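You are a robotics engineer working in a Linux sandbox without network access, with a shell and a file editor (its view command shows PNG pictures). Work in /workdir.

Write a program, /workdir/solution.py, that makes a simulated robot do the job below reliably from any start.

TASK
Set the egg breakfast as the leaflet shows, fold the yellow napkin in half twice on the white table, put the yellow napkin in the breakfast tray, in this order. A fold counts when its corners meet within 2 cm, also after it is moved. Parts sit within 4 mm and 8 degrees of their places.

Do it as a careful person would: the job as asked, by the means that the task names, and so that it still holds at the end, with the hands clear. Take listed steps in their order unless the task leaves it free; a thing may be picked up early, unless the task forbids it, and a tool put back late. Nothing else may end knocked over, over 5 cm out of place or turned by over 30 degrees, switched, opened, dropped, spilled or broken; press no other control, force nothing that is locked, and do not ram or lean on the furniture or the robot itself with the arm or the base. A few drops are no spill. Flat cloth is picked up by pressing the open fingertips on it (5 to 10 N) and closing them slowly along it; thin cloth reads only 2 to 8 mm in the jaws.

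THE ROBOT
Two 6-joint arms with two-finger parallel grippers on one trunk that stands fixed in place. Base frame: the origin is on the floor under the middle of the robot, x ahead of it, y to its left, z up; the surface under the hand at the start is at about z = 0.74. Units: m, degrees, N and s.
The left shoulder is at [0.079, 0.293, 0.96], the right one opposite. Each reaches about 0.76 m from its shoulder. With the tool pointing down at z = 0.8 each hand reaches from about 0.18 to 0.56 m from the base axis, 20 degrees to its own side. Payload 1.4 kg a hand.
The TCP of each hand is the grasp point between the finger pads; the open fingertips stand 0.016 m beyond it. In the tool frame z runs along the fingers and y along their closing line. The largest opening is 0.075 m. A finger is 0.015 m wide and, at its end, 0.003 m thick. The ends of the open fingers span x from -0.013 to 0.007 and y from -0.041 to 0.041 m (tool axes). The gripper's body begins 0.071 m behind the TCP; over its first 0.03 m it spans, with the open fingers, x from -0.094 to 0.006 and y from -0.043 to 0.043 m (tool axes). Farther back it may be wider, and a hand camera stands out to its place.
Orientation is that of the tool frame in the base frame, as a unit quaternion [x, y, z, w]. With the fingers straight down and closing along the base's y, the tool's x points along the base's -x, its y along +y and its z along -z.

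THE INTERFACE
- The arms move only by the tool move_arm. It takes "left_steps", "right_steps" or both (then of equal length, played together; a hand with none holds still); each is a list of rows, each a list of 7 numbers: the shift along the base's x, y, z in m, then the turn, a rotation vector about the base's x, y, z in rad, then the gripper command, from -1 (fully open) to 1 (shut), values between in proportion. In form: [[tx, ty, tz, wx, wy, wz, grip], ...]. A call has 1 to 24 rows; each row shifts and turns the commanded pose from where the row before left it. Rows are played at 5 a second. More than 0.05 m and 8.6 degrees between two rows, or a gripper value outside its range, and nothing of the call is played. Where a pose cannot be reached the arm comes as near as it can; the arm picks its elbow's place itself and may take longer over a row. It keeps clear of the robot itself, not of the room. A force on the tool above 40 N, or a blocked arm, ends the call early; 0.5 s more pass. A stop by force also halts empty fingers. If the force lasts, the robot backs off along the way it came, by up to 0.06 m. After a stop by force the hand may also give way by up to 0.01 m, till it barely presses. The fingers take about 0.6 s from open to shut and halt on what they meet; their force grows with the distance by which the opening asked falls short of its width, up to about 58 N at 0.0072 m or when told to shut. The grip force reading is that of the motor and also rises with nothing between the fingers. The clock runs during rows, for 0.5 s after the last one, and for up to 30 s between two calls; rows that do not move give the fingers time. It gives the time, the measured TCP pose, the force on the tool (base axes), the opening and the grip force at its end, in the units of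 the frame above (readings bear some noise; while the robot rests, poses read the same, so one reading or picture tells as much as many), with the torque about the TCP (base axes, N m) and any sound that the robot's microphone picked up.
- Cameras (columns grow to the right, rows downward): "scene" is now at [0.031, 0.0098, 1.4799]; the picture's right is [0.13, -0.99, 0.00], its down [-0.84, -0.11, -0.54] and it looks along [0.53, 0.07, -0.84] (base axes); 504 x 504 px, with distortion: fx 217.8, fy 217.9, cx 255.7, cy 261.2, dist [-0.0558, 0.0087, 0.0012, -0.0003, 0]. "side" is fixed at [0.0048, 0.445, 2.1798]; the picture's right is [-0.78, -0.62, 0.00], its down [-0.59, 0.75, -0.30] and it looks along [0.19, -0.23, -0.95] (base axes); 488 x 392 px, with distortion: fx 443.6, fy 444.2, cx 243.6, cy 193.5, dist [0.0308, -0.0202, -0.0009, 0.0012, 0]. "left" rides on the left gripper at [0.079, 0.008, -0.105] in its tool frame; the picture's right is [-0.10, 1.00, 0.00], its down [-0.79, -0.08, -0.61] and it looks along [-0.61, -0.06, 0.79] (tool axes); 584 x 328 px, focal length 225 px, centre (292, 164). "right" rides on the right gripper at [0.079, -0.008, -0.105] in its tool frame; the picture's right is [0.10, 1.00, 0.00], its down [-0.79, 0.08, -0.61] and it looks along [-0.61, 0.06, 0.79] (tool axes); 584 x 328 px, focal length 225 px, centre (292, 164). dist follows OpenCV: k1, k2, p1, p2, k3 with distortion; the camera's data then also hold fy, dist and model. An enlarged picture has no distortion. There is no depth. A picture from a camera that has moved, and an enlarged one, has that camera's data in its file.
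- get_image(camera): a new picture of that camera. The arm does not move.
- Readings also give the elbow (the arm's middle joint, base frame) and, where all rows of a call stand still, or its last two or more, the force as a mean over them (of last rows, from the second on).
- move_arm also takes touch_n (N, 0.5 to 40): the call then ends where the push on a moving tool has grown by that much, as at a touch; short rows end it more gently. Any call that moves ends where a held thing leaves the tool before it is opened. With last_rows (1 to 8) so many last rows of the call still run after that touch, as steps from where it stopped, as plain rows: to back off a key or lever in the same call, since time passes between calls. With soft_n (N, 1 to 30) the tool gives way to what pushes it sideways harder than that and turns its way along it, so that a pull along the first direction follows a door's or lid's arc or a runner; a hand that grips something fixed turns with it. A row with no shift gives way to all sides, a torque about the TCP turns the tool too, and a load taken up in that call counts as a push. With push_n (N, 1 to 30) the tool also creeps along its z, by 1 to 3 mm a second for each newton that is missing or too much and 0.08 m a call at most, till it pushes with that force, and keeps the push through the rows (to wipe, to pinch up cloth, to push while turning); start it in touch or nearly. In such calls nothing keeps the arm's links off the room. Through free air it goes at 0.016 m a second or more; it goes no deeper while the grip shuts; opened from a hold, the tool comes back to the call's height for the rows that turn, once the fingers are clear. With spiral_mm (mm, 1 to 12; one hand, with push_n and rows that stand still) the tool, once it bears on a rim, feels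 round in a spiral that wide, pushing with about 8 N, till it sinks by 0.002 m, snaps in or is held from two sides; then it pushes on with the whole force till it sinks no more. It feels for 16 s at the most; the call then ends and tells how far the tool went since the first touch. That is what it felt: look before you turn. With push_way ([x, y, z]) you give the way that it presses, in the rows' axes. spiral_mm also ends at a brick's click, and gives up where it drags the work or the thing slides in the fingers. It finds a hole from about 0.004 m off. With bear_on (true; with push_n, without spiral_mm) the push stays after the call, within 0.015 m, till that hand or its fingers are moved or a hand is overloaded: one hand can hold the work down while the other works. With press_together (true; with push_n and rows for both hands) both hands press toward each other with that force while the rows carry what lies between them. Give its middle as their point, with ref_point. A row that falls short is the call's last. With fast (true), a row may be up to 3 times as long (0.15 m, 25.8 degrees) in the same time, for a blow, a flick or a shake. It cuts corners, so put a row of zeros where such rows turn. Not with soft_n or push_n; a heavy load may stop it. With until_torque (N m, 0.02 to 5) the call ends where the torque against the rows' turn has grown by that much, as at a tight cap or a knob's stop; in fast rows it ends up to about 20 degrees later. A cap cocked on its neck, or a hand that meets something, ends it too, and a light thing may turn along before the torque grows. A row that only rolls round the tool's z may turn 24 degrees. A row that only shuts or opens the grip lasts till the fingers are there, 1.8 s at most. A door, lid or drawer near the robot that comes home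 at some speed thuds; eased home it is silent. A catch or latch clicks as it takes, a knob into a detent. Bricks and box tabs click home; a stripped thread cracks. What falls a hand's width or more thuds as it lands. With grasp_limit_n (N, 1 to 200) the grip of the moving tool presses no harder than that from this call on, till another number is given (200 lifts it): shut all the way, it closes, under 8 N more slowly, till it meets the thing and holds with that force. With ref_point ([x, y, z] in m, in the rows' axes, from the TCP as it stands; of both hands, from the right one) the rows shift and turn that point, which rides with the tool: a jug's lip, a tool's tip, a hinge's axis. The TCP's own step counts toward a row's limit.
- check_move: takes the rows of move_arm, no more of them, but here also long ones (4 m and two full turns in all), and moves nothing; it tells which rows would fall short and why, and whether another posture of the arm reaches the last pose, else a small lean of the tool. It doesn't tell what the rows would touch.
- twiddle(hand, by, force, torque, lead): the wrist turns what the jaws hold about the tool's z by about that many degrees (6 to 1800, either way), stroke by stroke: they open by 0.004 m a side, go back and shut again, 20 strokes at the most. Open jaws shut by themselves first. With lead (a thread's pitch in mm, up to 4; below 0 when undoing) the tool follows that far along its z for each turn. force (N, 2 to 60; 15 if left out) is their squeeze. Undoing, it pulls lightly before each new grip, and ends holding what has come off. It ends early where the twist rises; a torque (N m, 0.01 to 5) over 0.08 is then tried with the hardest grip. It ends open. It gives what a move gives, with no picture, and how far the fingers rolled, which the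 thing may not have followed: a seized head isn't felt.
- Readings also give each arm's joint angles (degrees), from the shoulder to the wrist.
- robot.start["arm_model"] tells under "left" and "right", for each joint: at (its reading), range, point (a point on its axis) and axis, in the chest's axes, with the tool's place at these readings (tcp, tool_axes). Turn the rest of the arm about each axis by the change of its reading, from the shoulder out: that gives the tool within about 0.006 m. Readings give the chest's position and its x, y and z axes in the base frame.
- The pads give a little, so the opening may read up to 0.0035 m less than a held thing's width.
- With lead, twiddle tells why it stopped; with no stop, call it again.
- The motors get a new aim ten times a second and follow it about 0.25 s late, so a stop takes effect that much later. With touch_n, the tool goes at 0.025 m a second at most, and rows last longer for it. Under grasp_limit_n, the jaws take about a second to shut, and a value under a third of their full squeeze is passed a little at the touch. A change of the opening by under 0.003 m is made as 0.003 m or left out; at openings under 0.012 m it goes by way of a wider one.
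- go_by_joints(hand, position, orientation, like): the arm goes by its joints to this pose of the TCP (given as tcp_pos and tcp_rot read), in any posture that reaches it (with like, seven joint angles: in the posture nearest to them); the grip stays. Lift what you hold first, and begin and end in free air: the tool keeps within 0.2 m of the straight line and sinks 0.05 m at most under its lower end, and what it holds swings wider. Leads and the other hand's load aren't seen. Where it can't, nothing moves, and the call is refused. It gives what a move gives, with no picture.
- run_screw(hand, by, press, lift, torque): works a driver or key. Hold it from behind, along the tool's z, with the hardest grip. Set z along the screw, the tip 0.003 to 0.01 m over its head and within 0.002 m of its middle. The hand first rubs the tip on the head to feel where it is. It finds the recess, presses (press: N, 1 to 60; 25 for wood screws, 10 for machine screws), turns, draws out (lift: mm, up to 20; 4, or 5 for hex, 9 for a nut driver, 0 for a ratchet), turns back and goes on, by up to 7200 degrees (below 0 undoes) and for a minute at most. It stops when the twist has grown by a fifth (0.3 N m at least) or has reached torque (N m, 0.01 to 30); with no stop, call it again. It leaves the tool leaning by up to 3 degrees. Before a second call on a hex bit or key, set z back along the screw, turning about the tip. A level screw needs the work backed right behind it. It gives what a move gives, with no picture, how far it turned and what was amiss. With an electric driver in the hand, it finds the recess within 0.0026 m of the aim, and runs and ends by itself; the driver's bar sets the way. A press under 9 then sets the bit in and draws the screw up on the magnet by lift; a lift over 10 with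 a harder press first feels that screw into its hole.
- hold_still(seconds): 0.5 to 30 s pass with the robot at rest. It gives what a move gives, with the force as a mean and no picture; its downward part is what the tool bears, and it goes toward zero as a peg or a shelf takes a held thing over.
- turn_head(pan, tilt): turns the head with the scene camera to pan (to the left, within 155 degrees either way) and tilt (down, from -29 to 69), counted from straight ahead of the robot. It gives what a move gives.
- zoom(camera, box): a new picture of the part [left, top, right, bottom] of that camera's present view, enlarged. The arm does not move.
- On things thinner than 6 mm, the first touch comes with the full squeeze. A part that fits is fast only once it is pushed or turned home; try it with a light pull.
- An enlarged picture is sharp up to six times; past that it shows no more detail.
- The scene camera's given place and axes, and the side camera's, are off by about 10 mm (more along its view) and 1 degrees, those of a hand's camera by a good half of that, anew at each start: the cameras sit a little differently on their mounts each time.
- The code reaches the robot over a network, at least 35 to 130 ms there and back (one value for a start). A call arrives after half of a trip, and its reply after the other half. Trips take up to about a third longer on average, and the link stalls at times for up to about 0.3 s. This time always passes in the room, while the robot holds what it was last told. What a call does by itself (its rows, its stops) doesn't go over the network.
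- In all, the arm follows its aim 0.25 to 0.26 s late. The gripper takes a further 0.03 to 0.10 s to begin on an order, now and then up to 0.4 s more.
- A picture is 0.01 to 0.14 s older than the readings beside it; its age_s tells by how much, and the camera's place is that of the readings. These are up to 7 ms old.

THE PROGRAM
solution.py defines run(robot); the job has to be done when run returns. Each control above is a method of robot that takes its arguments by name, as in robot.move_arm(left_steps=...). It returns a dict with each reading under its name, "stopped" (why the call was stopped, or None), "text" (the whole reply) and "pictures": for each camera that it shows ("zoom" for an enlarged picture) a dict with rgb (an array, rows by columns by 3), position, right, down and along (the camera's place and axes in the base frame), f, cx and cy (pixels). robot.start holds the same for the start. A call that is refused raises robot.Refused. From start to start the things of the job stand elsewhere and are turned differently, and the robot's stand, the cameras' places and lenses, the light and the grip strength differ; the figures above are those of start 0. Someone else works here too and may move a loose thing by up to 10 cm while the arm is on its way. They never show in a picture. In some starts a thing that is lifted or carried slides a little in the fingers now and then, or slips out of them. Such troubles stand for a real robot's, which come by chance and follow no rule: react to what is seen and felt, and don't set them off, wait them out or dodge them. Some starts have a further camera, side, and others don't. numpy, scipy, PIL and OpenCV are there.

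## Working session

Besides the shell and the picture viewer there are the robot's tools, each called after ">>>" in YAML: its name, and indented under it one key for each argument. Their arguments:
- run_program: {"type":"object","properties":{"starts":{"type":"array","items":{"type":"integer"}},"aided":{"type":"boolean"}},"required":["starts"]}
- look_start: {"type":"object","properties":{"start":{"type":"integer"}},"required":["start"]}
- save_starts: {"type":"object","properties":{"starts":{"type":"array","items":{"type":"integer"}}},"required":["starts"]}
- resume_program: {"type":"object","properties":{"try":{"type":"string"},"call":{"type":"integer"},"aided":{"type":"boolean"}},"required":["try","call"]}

Start 0 reads:
t: 0.0
left_tcp_pos: [0.3534, 0.1739, 0.9573]
left_tcp_rot: [0.001, 1.0, -0.005, 0.001]
left_wrist_force: [-0.4, 1.1, 0.0]
left_torque: [-0.01, 0.02, -0.02]
left_finger_gap: 0.075
left_gripper_force: 0.0
left_joint angles: [20.3, 19.2, 0.0, 87.2, 73.3, 89.5, 20.1]
left_elbow: [0.1598, 0.2631, 1.2091]
right_tcp_pos: [0.2609, -0.463, 1.0133]
right_tcp_rot: [0.002, 1.0, -0.006, 0.001]
right_wrist_force: [0.2, -0.9, 0.2]
right_torque: [-0.06, 0.0, 0.0]
right_finger_gap: 0.075
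right_gripper_force: 0.0
right_joint angles: [-33.4, 4.8, 0.0, 92.0, 82.7, 90.5, -33.2]
right_elbow: [0.095, -0.3231, 1.223]
chest position: [0.0001, 0.0, 0.9599]
chest axes: [[1.0, 0.0004, 0.0], [-0.0004, 1.0, 0.0], [0.0, 0.0, 1.0]]
head pan, tilt: [7.3, 57.4]
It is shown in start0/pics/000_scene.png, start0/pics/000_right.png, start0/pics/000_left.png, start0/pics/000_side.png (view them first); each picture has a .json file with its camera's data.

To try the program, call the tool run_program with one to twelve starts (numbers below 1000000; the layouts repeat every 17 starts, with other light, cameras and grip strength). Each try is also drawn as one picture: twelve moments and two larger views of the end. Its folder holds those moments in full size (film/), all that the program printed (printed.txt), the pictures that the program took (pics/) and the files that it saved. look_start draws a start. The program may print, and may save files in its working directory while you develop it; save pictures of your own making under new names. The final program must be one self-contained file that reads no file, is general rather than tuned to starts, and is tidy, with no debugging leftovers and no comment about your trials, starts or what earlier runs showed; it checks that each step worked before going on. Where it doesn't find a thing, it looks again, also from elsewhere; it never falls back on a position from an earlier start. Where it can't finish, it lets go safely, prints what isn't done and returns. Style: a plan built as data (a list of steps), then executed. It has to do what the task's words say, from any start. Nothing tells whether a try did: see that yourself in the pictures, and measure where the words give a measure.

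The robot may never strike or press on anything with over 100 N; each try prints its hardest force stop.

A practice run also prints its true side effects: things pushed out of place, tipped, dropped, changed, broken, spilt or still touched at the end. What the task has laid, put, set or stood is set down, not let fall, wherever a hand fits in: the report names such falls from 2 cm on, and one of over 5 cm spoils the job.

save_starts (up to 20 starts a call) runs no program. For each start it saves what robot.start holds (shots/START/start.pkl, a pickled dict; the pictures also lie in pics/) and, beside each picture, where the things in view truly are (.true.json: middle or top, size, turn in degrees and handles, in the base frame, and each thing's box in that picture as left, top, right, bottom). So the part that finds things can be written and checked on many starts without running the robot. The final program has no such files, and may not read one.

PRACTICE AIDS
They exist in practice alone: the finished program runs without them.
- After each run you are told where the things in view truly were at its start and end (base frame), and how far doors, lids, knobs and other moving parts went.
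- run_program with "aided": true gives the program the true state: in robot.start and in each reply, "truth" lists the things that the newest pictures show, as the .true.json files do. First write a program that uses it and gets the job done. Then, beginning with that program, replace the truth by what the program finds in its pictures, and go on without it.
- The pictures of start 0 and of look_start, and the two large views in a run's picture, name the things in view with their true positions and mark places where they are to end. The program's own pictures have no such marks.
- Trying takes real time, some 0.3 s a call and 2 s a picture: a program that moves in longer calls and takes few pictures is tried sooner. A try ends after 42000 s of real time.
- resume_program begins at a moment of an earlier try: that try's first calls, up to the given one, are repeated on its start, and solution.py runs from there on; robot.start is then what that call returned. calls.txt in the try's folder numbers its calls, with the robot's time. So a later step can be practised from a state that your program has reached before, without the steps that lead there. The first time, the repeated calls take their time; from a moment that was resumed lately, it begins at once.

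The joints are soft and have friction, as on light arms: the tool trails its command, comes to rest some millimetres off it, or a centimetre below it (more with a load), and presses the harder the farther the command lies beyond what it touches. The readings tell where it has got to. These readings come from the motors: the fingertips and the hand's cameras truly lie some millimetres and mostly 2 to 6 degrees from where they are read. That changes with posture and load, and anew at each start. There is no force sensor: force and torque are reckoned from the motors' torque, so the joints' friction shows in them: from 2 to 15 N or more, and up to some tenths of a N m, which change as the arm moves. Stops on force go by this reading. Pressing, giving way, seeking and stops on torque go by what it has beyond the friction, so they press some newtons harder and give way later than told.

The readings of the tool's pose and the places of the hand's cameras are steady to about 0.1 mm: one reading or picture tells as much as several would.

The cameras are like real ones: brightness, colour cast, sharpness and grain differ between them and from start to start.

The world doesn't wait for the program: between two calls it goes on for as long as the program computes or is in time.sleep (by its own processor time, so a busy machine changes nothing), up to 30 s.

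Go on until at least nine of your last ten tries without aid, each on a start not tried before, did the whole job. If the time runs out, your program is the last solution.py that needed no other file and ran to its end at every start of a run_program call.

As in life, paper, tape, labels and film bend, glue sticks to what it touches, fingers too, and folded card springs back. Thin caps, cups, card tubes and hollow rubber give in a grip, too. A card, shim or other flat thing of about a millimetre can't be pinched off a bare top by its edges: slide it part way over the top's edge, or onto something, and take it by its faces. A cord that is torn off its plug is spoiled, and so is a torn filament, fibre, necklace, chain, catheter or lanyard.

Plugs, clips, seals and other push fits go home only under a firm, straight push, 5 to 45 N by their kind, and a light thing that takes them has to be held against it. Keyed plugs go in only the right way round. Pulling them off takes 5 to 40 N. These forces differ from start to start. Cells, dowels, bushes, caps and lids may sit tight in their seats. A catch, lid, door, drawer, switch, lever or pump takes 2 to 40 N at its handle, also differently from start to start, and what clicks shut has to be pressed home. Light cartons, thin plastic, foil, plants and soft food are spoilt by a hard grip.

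```bash
cd /workdir; ls -laR . | head -50; nproc; free -g; python3 -c "import numpy, scipy, cv2, PIL; print(numpy.__version__, scipy.__version__, cv2.__version__, PIL.__version__)"; python3 --version; cat start0/pics/*.json
```

```text
.:
total 16
drwxr-xr-x  4 agent agent 4096 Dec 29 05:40 .
drwxr-xr-x 22 root  root  4096 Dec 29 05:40 ..
drwxr-xr-x  2 agent agent 4096 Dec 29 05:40 pics
drwxr-xr-x  3 agent agent 4096 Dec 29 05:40 start0

./pics:
total 8
drwxr-xr-x 2 agent agent 4096 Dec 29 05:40 .
drwxr-xr-x 4 agent agent 4096 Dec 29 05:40 ..

./start0:
total 12
drwxr-xr-x 3 agent agent 4096 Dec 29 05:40 .
drwxr-xr-x 4 agent agent 4096 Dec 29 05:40 ..
drwxr-xr-x 2 agent agent 4096 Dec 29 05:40 pics

./start0/pics:
total 1232
drwxr-xr-x 2 agent agent   4096 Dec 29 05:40 .
drwxr-xr-x 3 agent agent   4096 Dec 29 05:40 ..
-rw-r--r-- 1 agent agent    196 Jan  1  1970 000_left.json
-rw-r--r-- 1 agent agent 264311 Jan  1  1970 000_left.png
-rw-r--r-- 1 agent agent    200 Jan  1  1970 000_right.json
-rw-r--r-- 1 agent agent 282901 Jan  1  1970 000_right.png
-rw-r--r-- 1 agent agent    274 Jan  1  1970 000_scene.json
-rw-r--r-- 1 agent agent 351538 Jan  1  1970 000_scene.png
-rw-r--r-- 1 agent agent    273 Jan  1  1970 000_side.json
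-rw-r--r-- 1 agent agent 328191 Jan  1  1970 000_side.png
2
               total        used        free      shared  buff/cache   available
Mem:               3           0           3           0           0           3
Swap:              0           0           0
2.3.5 1.16.1 4.12.0 12.3.0
Python 3.13.15
{"position": [0.2735, 0.1823, 1.0619], "right": [0.0994, 0.995, -0.0103], "down": [0.786, -0.0721, 0.614], "along": [0.6102, -0.0691, -0.7893], "f": 224.8, "cx": 292.0, "cy": 164.0, "age_s": 0.03}{"position": [0.1809, -0.4687, 1.1172], "right": [-0.0944, 0.9955, -0.0122], "down": [0.7868, 0.0822, 0.6118], "along": [0.6101, 0.0482, -0.7909], "f": 224.8, "cx": 292.0, "cy": 164.0, "age_s": 0.031}{"position": [0.031, 0.0098, 1.4799], "right": [0.1266, -0.992, 0.0], "down": [-0.836, -0.1067, -0.5382], "along": [0.5338, 0.0681, -0.8428], "f": 217.8, "cx": 255.7, "cy": 261.2, "fy": 217.9, "dist": [-0.0558, 0.0087, 0.0012, -0.0003, 0], "model": "radial", "age_s": 0.024}{"position": [0.0048, 0.445, 2.1798], "right": [-0.7816, -0.6238, 0.0], "down": [-0.595, 0.7456, -0.3], "along": [0.1871, -0.2345, -0.9539], "f": 443.6, "cx": 243.6, "cy": 193.5, "fy": 444.2, "dist": [0.0308, -0.0202, -0.0009, 0.0012, 0], "model": "radial", "age_s": 0.085}
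```

View /workdir/start0/pics/000_scene.png

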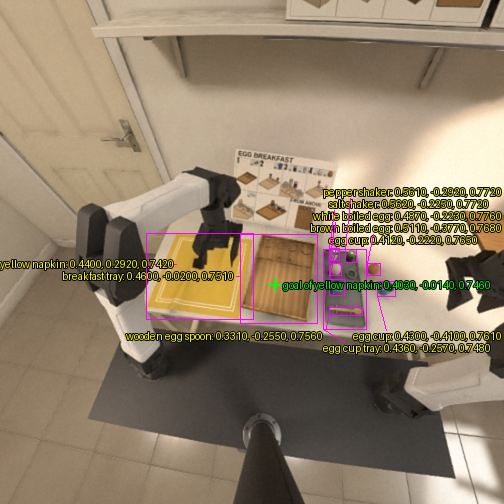

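View /workdir/start0/pics/000_side.png

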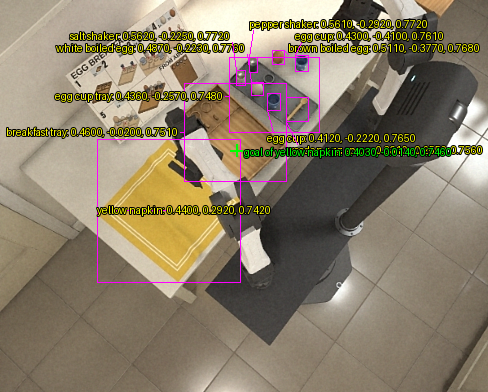

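View /workdir/start0/pics/000_left.png

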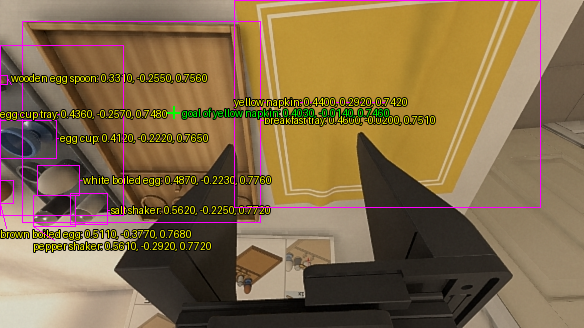

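View /workdir/start0/pics/000_right.png

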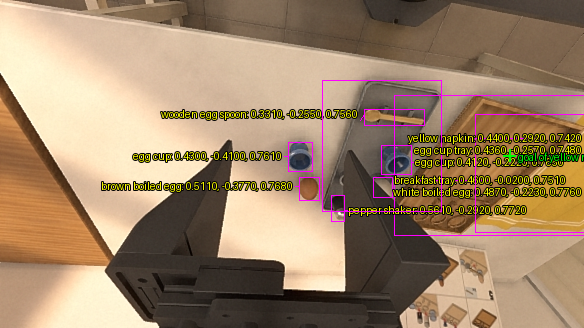

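>>> save_starts:
  starts: [0,1,2,3,4,5,6,7,8,9,10,11,12,13,14,15,16]

```text
shots/0: start.pkl, pics/000_scene.true.json, pics/000_right.true.json, pics/000_left.true.json, pics/000_side.true.json
shots/1: start.pkl, pics/000_scene.true.json, pics/000_right.true.json, pics/000_left.true.json, pics/000_side.true.json
shots/2: start.pkl, pics/000_scene.true.json, pics/000_right.true.json, pics/000_left.true.json, pics/000_side.true.json
shots/3: start.pkl, pics/000_scene.true.json, pics/000_right.true.json, pics/000_left.true.json, pics/000_side.true.json
shots/4: start.pkl, pics/000_scene.true.json, pics/000_right.true.json, pics/000_left.true.json, pics/000_side.true.json
shots/5: start.pkl, pics/000_scene.true.json, pics/000_right.true.json, pics/000_left.true.json, pics/000_side.true.json
shots/6: start.pkl, pics/000_scene.true.json, pics/000_right.true.json, pics/000_left.true.json, pics/000_side.true.json
shots/7: start.pkl, pics/000_scene.true.json, pics/000_right.true.json, pics/000_left.true.json, pics/000_side.true.json
shots/8: start.pkl, pics/000_scene.true.json, pics/000_right.true.json, pics/000_left.true.json, pics/000_side.true.json
shots/9: start.pkl, pics/000_scene.true.json, pics/000_right.true.json, pics/000_left.true.json, pics/000_side.true.json
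shots/10: start.pkl, pics/000_scene.true.json, pics/000_right.true.json, pics/000_left.true.json, pics/000_side.true.json
shots/11: start.pkl, pics/000_scene.true.json, pics/000_right.true.json, pics/000_left.true.json, pics/000_side.true.json
shots/12: start.pkl, pics/000_scene.true.json, pics/000_right.true.json, pics/000_left.true.json, pics/000_side.true.json
shots/13: start.pkl, pics/000_scene.true.json, pics/000_right.true.json, pics/000_left.true.json, pics/000_side.true.json
shots/14: start.pkl, pics/000_scene.true.json, pics/000_right.true.json, pics/000_left.true.json, pics/000_side.true.json
shots/15: start.pkl, pics/000_scene.true.json, pics/000_right.true.json, pics/000_left.true.json, pics/000_side.true.json
shots/16: start.pkl, pics/000_scene.true.json, pics/000_right.true.json, pics/000_left.true.json, pics/000_side.true.json
```

```bash
cd /workdir; cat > solution.py <<'EOF'
import numpy as np
def run(robot):
    print(robot.start.keys())
    print(robot.start['text'])
    print(robot.start['arm_model'])
    print(robot.start.get('truth'))
    r = robot.zoom(camera='scene', box=[225,135,345,255])
    print(r.keys()); print(r['text'])
    print({k:(v if k!='rgb' else v.shape) for k,v in r['pictures']['zoom'].items()})
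    r = robot.zoom(camera='scene', box=[230,140,290,200])
    r = robot.zoom(camera='scene', box=[280,145,340,205])
    r = robot.zoom(camera='scene', box=[230,180,290,240])
    r = robot.zoom(camera='scene', box=[280,180,340,240])
    r = robot.zoom(camera='scene', box=[230,225,330,325])
    r = robot.zoom(camera='scene', box=[310,235,410,335])
EOF
```

```text
(no output)
```

>>> run_program:
  starts: [0]
  aided: true

```text
start 0: the program ran to its end; ended at 1 s after 7 calls; force stops 0; side effects: none; picture: runs/002_start0/film.png
truly, at the start (base frame, m): breakfast tray middle [0.46, -0.02, 0.751], turned -96.0 degrees; egg cup middle [0.412, -0.222, 0.765], turned -91.0 degrees; brown boiled egg middle [0.511, -0.377, 0.768], turned -163.0 degrees; egg cup middle [0.43, -0.41, 0.761], turned 118.0 degrees; white boiled egg middle [0.487, -0.223, 0.776], turned -91.0 degrees; salt shaker middle [0.562, -0.225, 0.772], turned -91.0 degrees; pepper shaker middle [0.561, -0.292, 0.772], turned -91.0 degrees; wooden egg spoon middle [0.331, -0.255, 0.756], turned -91.0 degrees; yellow napkin middle [0.44, 0.292, 0.742], its own corners [[0.619, 0.116, 0.74], [0.619, 0.469, 0.74], [0.259, 0.466, 0.74], [0.259, 0.116, 0.74]], 100% lying open; white table top [0.596, -0.19, 0.74], turned 90.0 degrees; breakfast tray top [0.403, -0.014, 0.746], turned -96.0 degrees; egg cup tray middle [0.436, -0.257, 0.748], turned -91.0 degrees
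truly, at the end (base frame, m): breakfast tray middle [0.46, -0.02, 0.751], turned -96.0 degrees; egg cup middle [0.412, -0.222, 0.765], turned -91.0 degrees; brown boiled egg middle [0.511, -0.377, 0.768], turned -163.0 degrees; egg cup middle [0.43, -0.41, 0.761], turned 118.0 degrees; white boiled egg middle [0.487, -0.223, 0.776], turned -91.0 degrees; salt shaker middle [0.562, -0.225, 0.772], turned -91.0 degrees; pepper shaker middle [0.561, -0.292, 0.772], turned -91.0 degrees; wooden egg spoon middle [0.331, -0.255, 0.756], turned -91.0 degrees; yellow napkin middle [0.44, 0.292, 0.742], its own corners [[0.619, 0.116, 0.74], [0.619, 0.469, 0.74], [0.259, 0.466, 0.74], [0.259, 0.116, 0.74]], 100% lying open; white table top [0.596, -0.19, 0.74], turned 90.0 degrees; breakfast tray top [0.403, -0.014, 0.746], turned -96.0 degrees; egg cup tray middle [0.436, -0.257, 0.748], turned -91.0 degrees
[0.0, 0.0, 0.0], [0.551, 0.8345, 0.0], [0.551, 0.8345, 0.0], [-0.8345, 0.551, -0.0081], [0.0016, -0.0122, -0.9999]], 'slides': [False, False, False, False, False, False, False], 'tcp': [0.2606, -0.4632, 0.0533], 'tool_axes': [[-1.0, 0.0035, -0.0017], [0.0036, 0.9999, -0.0122], [0.0016, -0.0122, -0.9999]]}}
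[{'name': 'breakfast tray', 'centre': [0.46, -0.02, 0.751], 'size': [0.24, 0.344, 0.022], 'yaw': -96.0, 'tilt': 0, 'foot_top_z': [0.74, 0.762]}, {'name': 'egg cup', 'centre': [0.412, -0.222, 0.765], 'size': [0.047, 0.047, 0.042], 'yaw': -91.0, 'tilt': 0, 'foot_top_z': [0.744, 0.786]}, {'name': 'brown boiled egg', 'centre': [0.511, -0.377, 0.768], 'size': [0.042, 0.042, 0.057], 'yaw': -163.0, 'tilt': 0, 'foot_top_z': [0.74, 0.797]}, {'name': 'egg cup', 'centre': [0.43, -0.41, 0.761], 'size': [0.047, 0.047, 0.042], 'yaw': 118.0, 'tilt': 0, 'foot_top_z': [0.74, 0.782]}, {'name': 'white boiled egg', 'centre': [0.487, -0.223, 0.776], 'size': [0.042, 0.042, 0.057], 'yaw': -91.0, 'tilt': 0, 'foot_top_z': [0.748, 0.804]}, {'name': 'salt shaker', 'centre': [0.562, -0.225, 0.772], 'size': [0.032, 0.032, 0.056], 'yaw': -91.0, 'tilt': 0, 'foot_top_z': [0.744, 0.8]}, {'name': 'pepper shaker', 'centre': [0.561, -0.292, 0.772], 'size': [0.032, 0.032, 0.056], 'yaw': -91.0, 'tilt': 0, 'foot_top_z': [0.744, 0.8]}, {'name': 'wooden egg spoon', 'centre': [0.331, -0.255, 0.756], 'size': [0.113, 0.023, 0.007], 'yaw': -91.0, 'tilt': 0, 'foot_top_z': [0.753, 0.76]}, {'name': 'yellow napkin', 'centre': [0.44, 0.292, 0.742], 'corners': [[0.259, 0.466, 0.74], [0.259, 0.116, 0.74], [0.619, 0.116, 0.74], [0.619, 0.469, 0.74]], 'top_z': 0.758, 'own_corners': [[0.619, 0.116, 0.74], [0.619, 0.469, 0.74], [0.259, 0.466, 0.74], [0.259, 0.116, 0.74]], 'lies_open': 1.0}, {'name': 'white table', 'top': [0.596, -0.19, 0.74], 'size': [1.4, 0.68], 'yaw': 90.0}, {'name': 'breakfast tray', 'top': [0.403, -0.014, 0.746], 'size': [0.224, 0.214], 'yaw': -96.0}, {'name': 'egg cup tray', 'centre': [0.436, -0.257, 0.748], 'size': [0.138, 0.32, 0.016], 'yaw': -91.0, 'tilt': 0, 'foot_top_z': [0.74, 0.756]}]
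dict_keys(['stopped', 'text', '4.07 times; it has an f, cx and cy of its own', 'truth', 'pictures'])
4.07 times; it has an f, cx and cy of its own
{'position': array([0.031 , 0.0098, 1.4799]), 'right': array([ 0.1262, -0.992 ,  0.    ]), 'down': array([-0.8361, -0.1064, -0.5382]), 'along': array([ 0.5339,  0.0679, -0.8428]), 'f': 886.8, 'cx': 128.3, 'cy': 529.3, 'age_s': 0.054, 'rgb': (504, 504, 3)}
```

```bash
cd /workdir; ls -R runs | head -60; cat runs/002_start0/printed.txt | head -c 6000; ls shots/0 shots/0/pics; cat shots/0/pics/000_scene.true.json
```

```text
runs:
002_start0

runs/002_start0:
calls.txt
film
film.png
pics
printed.txt
solution.py

runs/002_start0/film:
00_0s.png
01_0s.png
02_0s.png
03_0s.png
04_0s.png
05_0s.png
06_1s.png
07_1s.png
08_1s.png
09_1s.png
10_1s.png
11_1s.png

runs/002_start0/pics:
000_left.json
000_left.png
000_right.json
000_right.png
000_scene.json
000_scene.png
000_side.json
000_side.png
001_zoom.json
001_zoom.png
002_zoom.json
002_zoom.png
003_zoom.json
003_zoom.png
004_zoom.json
004_zoom.png
005_zoom.json
005_zoom.png
006_zoom.json
006_zoom.png
007_zoom.json
007_zoom.png
dict_keys(['stopped', 'text', 't', 'left_tcp_pos', 'left_tcp_rot', 'left_wrist_force', 'left_torque', 'left_finger_gap', 'left_gripper_force', 'left_joint angles', 'left_elbow', 'right_tcp_pos', 'right_tcp_rot', 'right_wrist_force', 'right_torque', 'right_finger_gap', 'right_gripper_force', 'right_joint angles', 'right_elbow', 'chest position', 'chest axes', 'head pan, tilt', 'truth', 'pictures', 'arm_model'])
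t: 0.0
left_tcp_pos: [0.3534, 0.1739, 0.9573]
left_tcp_rot: [0.001, 1.0, -0.005, 0.001]
left_wrist_force: [-0.4, 1.1, 0.0]
left_torque: [-0.01, 0.02, -0.02]
left_finger_gap: 0.075
left_gripper_force: 0.0
left_joint angles: [20.3, 19.2, 0.0, 87.2, 73.3, 89.5, 20.1]
left_elbow: [0.1598, 0.2631, 1.2091]
right_tcp_pos: [0.2609, -0.463, 1.0133]
right_tcp_rot: [0.002, 1.0, -0.006, 0.001]
right_wrist_force: [0.2, -0.9, 0.2]
right_torque: [-0.06, 0.0, 0.0]
right_finger_gap: 0.075
right_gripper_force: 0.0
right_joint angles: [-33.4, 4.8, 0.0, 92.0, 82.7, 90.5, -33.2]
right_elbow: [0.095, -0.3231, 1.223]
chest position: [0.0001, 0.0, 0.9599]
chest axes: [[1.0, 0.0004, 0.0], [-0.0004, 1.0, 0.0], [0.0, 0.0, 1.0]]
head pan, tilt: [7.3, 57.4]
{'left': {'at': [20.25, 19.19, 0.0, 87.23, 73.25, 89.47, 20.14], 'range': [[-148.0, 173.0], [-88.0, 118.0], [0.0, 0.0], [2.0, 175.0], [-88.0, 88.0], [2.0, 178.0], [-118.0, 118.0]], 'point': [[0.06, 0.3, -0.0409], [0.0788, 0.2931, 0.0], [0.0788, 0.2931, 0.0], [0.1602, 0.263, 0.2493], [0.3965, 0.1758, 0.2376], [0.434, 0.162, 0.1639], [0.397, 0.1753, 0.1284]], 'axis': [[0.0, 0.0, -1.0], [0.3462, 0.9382, 0.0], [0.0, 0.0, 0.0], [0.3462, 0.9382, 0.0], [0.3462, 0.9382, 0.0], [0.9382, -0.3462, 0.0058], [-0.0023, 0.0106, 0.9999]], 'slides': [False, False, False, False, False, False, False], 'tcp': [0.3533, 0.174, -0.0027], 'tool_axes': [[-1.0, 0.0019, -0.0023], [0.002, 0.9999, -0.0106], [0.0023, -0.0106, -0.9999]]}, 'right': {'at': [-33.44, 4.75, 0.0, 92.04, 82.75, 90.53, -33.24], 'range': [[-148.0, 173.0], [-88.0, 118.0], [0.0, 0.0], [2.0, 175.0], [-88.0, 88.0], [2.0, 178.0], [-118.0, 118.0]], 'point': [[0.06, -0.3, -0.0409], [0.0767, -0.311, 0.0], [0.0767, -0.311, 0.0], [0.0949, -0.323, 0.2631], [0.3039, -0.461, 0.2937], [0.3373, -0.4831, 0.22], [0.3044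, -0.4618, 0.1844]], 'axis': [[0.0, 0.0, 1.0], [0.551, 0.8345, 0.0], [0.0, 0.0, 0.0], [0.551, 0.8345, 0.0], [0.551, 0.8345, 0.0], [-0.8345, 0.551, -0.0081], [0.0016, -0.0122, -0.9999]], 'slides': [False, False, False, False, False, False, False], 'tcp': [0.2606, -0.4632, 0.0533], 'tool_axes': [[-1.0, 0.0035, -0.0017], [0.0036, 0.9999, -0.0122], [0.0016, -0.0122, -0.9999]]}}
[{'name': 'breakfast tray', 'centre': [0.46, -0.02, 0.751], 'size': [0.24, 0.344, 0.022], 'yaw': -96.0, 'tilt': 0, 'foot_top_z': [0.74, 0.762]}, {'name': 'egg cup', 'centre': [0.412, -0.222, 0.765], 'size': [0.047, 0.047, 0.042], 'yaw': -91.0, 'tilt': 0, 'foot_top_z': [0.744, 0.786]}, {'name': 'brown boiled egg', 'centre': [0.511, -0.377, 0.768], 'size': [0.042, 0.042, 0.057], 'yaw': -163.0, 'tilt': 0, 'foot_top_z': [0.74, 0.797]}, {'name': 'egg cup', 'centre': [0.43, -0.41, 0.761], 'size': [0.047, 0.047, 0.042], 'yaw': 118.0, 'tilt': 0, 'foot_top_z': [0.74, 0.782]}, {'name': 'white boiled egg', 'centre': [0.487, -0.223, 0.776], 'size': [0.042, 0.042, 0.057], 'yaw': -91.0, 'tilt': 0, 'foot_top_z': [0.748, 0.804]}, {'name': 'salt shaker', 'centre': [0.562, -0.225, 0.772], 'size': [0.032, 0.032, 0.056], 'yaw': -91.0, 'tilt': 0, 'foot_top_z': [0.744, 0.8]}, {'name': 'pepper shaker', 'centre': [0.561, -0.292, 0.772], 'size': [0.032, 0.032, 0.056], 'yaw': -91.0, 'tilt': 0, 'foot_top_z': [0.744, 0.8]}, {'name': 'wooden egg spoon', 'centre': [0.331, -0.255, 0.756], 'size': [0.113, 0.023, 0.007], 'yaw': -91.0, 'tilt': 0, 'foot_top_z': [0.753, 0.76]}, {'name': 'yellow napkin', 'centre': [0.44, 0.292, 0.742], 'corners': [[0.259, 0.466, 0.74], [0.259, 0.116, 0.74], [0.619, 0.116, 0.74], [0.619, 0.469, 0.74]], 'top_z': 0.758, 'own_corners': [[0.619, 0.116, 0.74], [0.619, 0.469, 0.74], [0.259, 0.466, 0.74], [0.259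, 0.116, 0.74]], 'lies_open': 1.0}, {'name': 'white table', 'top': [0.596, -0.19, 0.74], 'size': [1.4, 0.68], 'yaw': 90.0}, {'name': 'breakfast tray', 'top': [0.403, -0.014, 0.746], 'size': [0.224, 0.214], 'yaw': -96.0}, {'name': 'egg cup tray', 'centre': [0.436, -0.257, 0.748], 'size': [0.138, 0.32, 0.016], 'yaw': -91.0, 'tilt': 0, 'foot_top_z': [0.74, 0.756]}]
dict_keys(['stopped', 'text', '4.07 times; it has an f, cx and cy of its own', 'truth', 'pictures'])
4.07 times; it has an f, cx and cy of its own
{'position': array([0.031 , 0.0098, 1.4799]), 'right': array([ 0.1262, -0.992 ,  0.    ]), 'down': array([-0.8361, -0.1064, -0.5382]), 'along': array([ 0.5339,  0.0679, -0.8428]), 'f': 886.8, 'cx': 128.3, 'cy': 529.3, 'age_s': 0.054, 'rgb': (504, 504, 3)}
shots/0:
pics
start.pkl

shots/0/pics:
000_left.json
000_left.png
000_left.true.json
000_right.json
000_right.png
000_right.true.json
000_scene.json
000_scene.png
000_scene.true.json
000_side.json
000_side.png
000_side.true.json
{"time_s": 0.0, "things": [{"name": "breakfast tray", "centre": [0.46, -0.02, 0.751], "size": [0.24, 0.344, 0.022], "yaw": -96.0, "tilt": 0, "foot_top_z": [0.74, 0.762], "box": [240, 234, 317, 323]}, {"name": "egg cup", "centre": [0.412, -0.222, 0.765], "size": [0.047, 0.047, 0.042], "yaw": -91.0, "tilt": 0, "foot_top_z": [0.744, 0.786], "box": [329, 279, 344, 295]}, {"name": "brown boiled egg", "centre": [0.511, -0.377, 0.768], "size": [0.042, 0.042, 0.057], "yaw": -163.0, "tilt": 0, "foot_top_z": [0.74, 0.797], "box": [367, 263, 380, 275]}, {"name": "egg cup", "centre": [0.43, -0.41, 0.761], "size": [0.047, 0.047, 0.042], "yaw": 118.0, "tilt": 0, "foot_top_z": [0.74, 0.782], "box": [377, 281, 395, 296]}, {"name": "white boiled egg", "centre": [0.487, -0.223, 0.776], "size": [0.042, 0.042, 0.057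], "yaw": -91.0, "tilt": 0, "foot_top_z": [0.748, 0.804], "box": [329, 263, 341, 275]}, {"name": "salt shaker", "centre": [0.562, -0.225, 0.772], "size": [0.032, 0.032, 0.056], "yaw": -91.0, "tilt": 0, "foot_top_z": [0.744, 0.8], "box": [329, 248, 339, 260]}, {"name": "pepper shaker", "centre": [0.561, -0.292, 0.772], "size": [0.032, 0.032, 0.056], "yaw": -91.0, "tilt": 0, "foot_top_z": [0.744, 0.8], "box": [345, 249, 356, 262]}, {"name": "wooden egg spoon", "centre": [0.331, -0.255, 0.756], "size": [0.113, 0.023, 0.007], "yaw": -91.0, "tilt": 0, "foot_top_z": [0.753, 0.76], "box": [329, 307, 362, 315]}, {"name": "yellow napkin", "centre": [0.44, 0.292, 0.742], "corners": [[0.259, 0.466, 0.74], [0.259, 0.116, 0.74], [0.619, 0.116, 0.74], [0.619, 0.469, 0.74]], "top_z": 0.758, "own_corners": [[0.619, 0.116, 0.74], [0.619, 0.469, 0.74], [0.259, 0.466, 0.74], [0.259, 0.116, 0.74]], "lies_open": 1.0, "box": [146, 233, 253, 319]}, {"name": "white table", "top": [0.596, -0.19, 0.74], "size": [1.4, 0.68], "yaw": 90.0}, {"name": "breakfast tray", "top": [0.403, -0.014, 0.746], "size": [0.224, 0.214], "yaw": -96.0}, {"name": "egg cup tray", "centre": [0.436, -0.257, 0.748], "size": [0.138, 0.32, 0.016], "yaw": -91.0, "tilt": 0, "foot_top_z": [0.74, 0.756], "box": [323, 249, 366, 329]}]}
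```

View /workdir/runs/002_start0/pics/001_zoom.png

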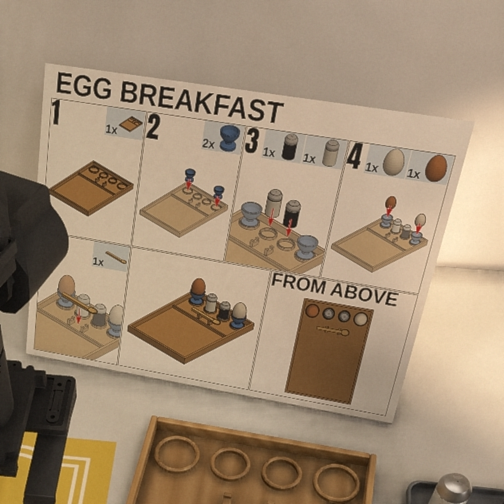

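```bash
cd /workdir; mkdir -p tmp; cat > mont.py <<'EOF'
import sys
from PIL import Image, ImageDraw
def mont(files, out, cols, scale=1.0, label=True):
    ims=[Image.open(f).convert('RGB') for f in files]
    w=int(max(i.width for i in ims)*scale); h=int(max(i.height for i in ims)*scale)
    rows=(len(ims)+cols-1)//cols
    M=Image.new('RGB',(w*cols,h*rows))
    for k,(i,f) in enumerate(zip(ims,files)):
        i=i.resize((int(i.width*scale),int(i.height*scale)),Image.LANCZOS)
        if label:
            d=ImageDraw.Draw(i); t='/'.join(f.split('/')[-3:]).replace('/pics','').replace('.png','')
            d.rectangle([0,0,6*len(t)+4,12],fill=(0,0,0)); d.text((2,0),t,fill=(255,255,0))
        M.paste(i,((k%cols)*w,(k//cols)*h))
    M.save(out)
if __name__=='__main__':
    mont(sys.argv[4:],sys.argv[1],int(sys.argv[2]),float(sys.argv[3]))
EOF
python3 mont.py tmp/m.png 3 1 runs/002_start0/pics/00[245367]_zoom.png
```

```text
(no output)
```

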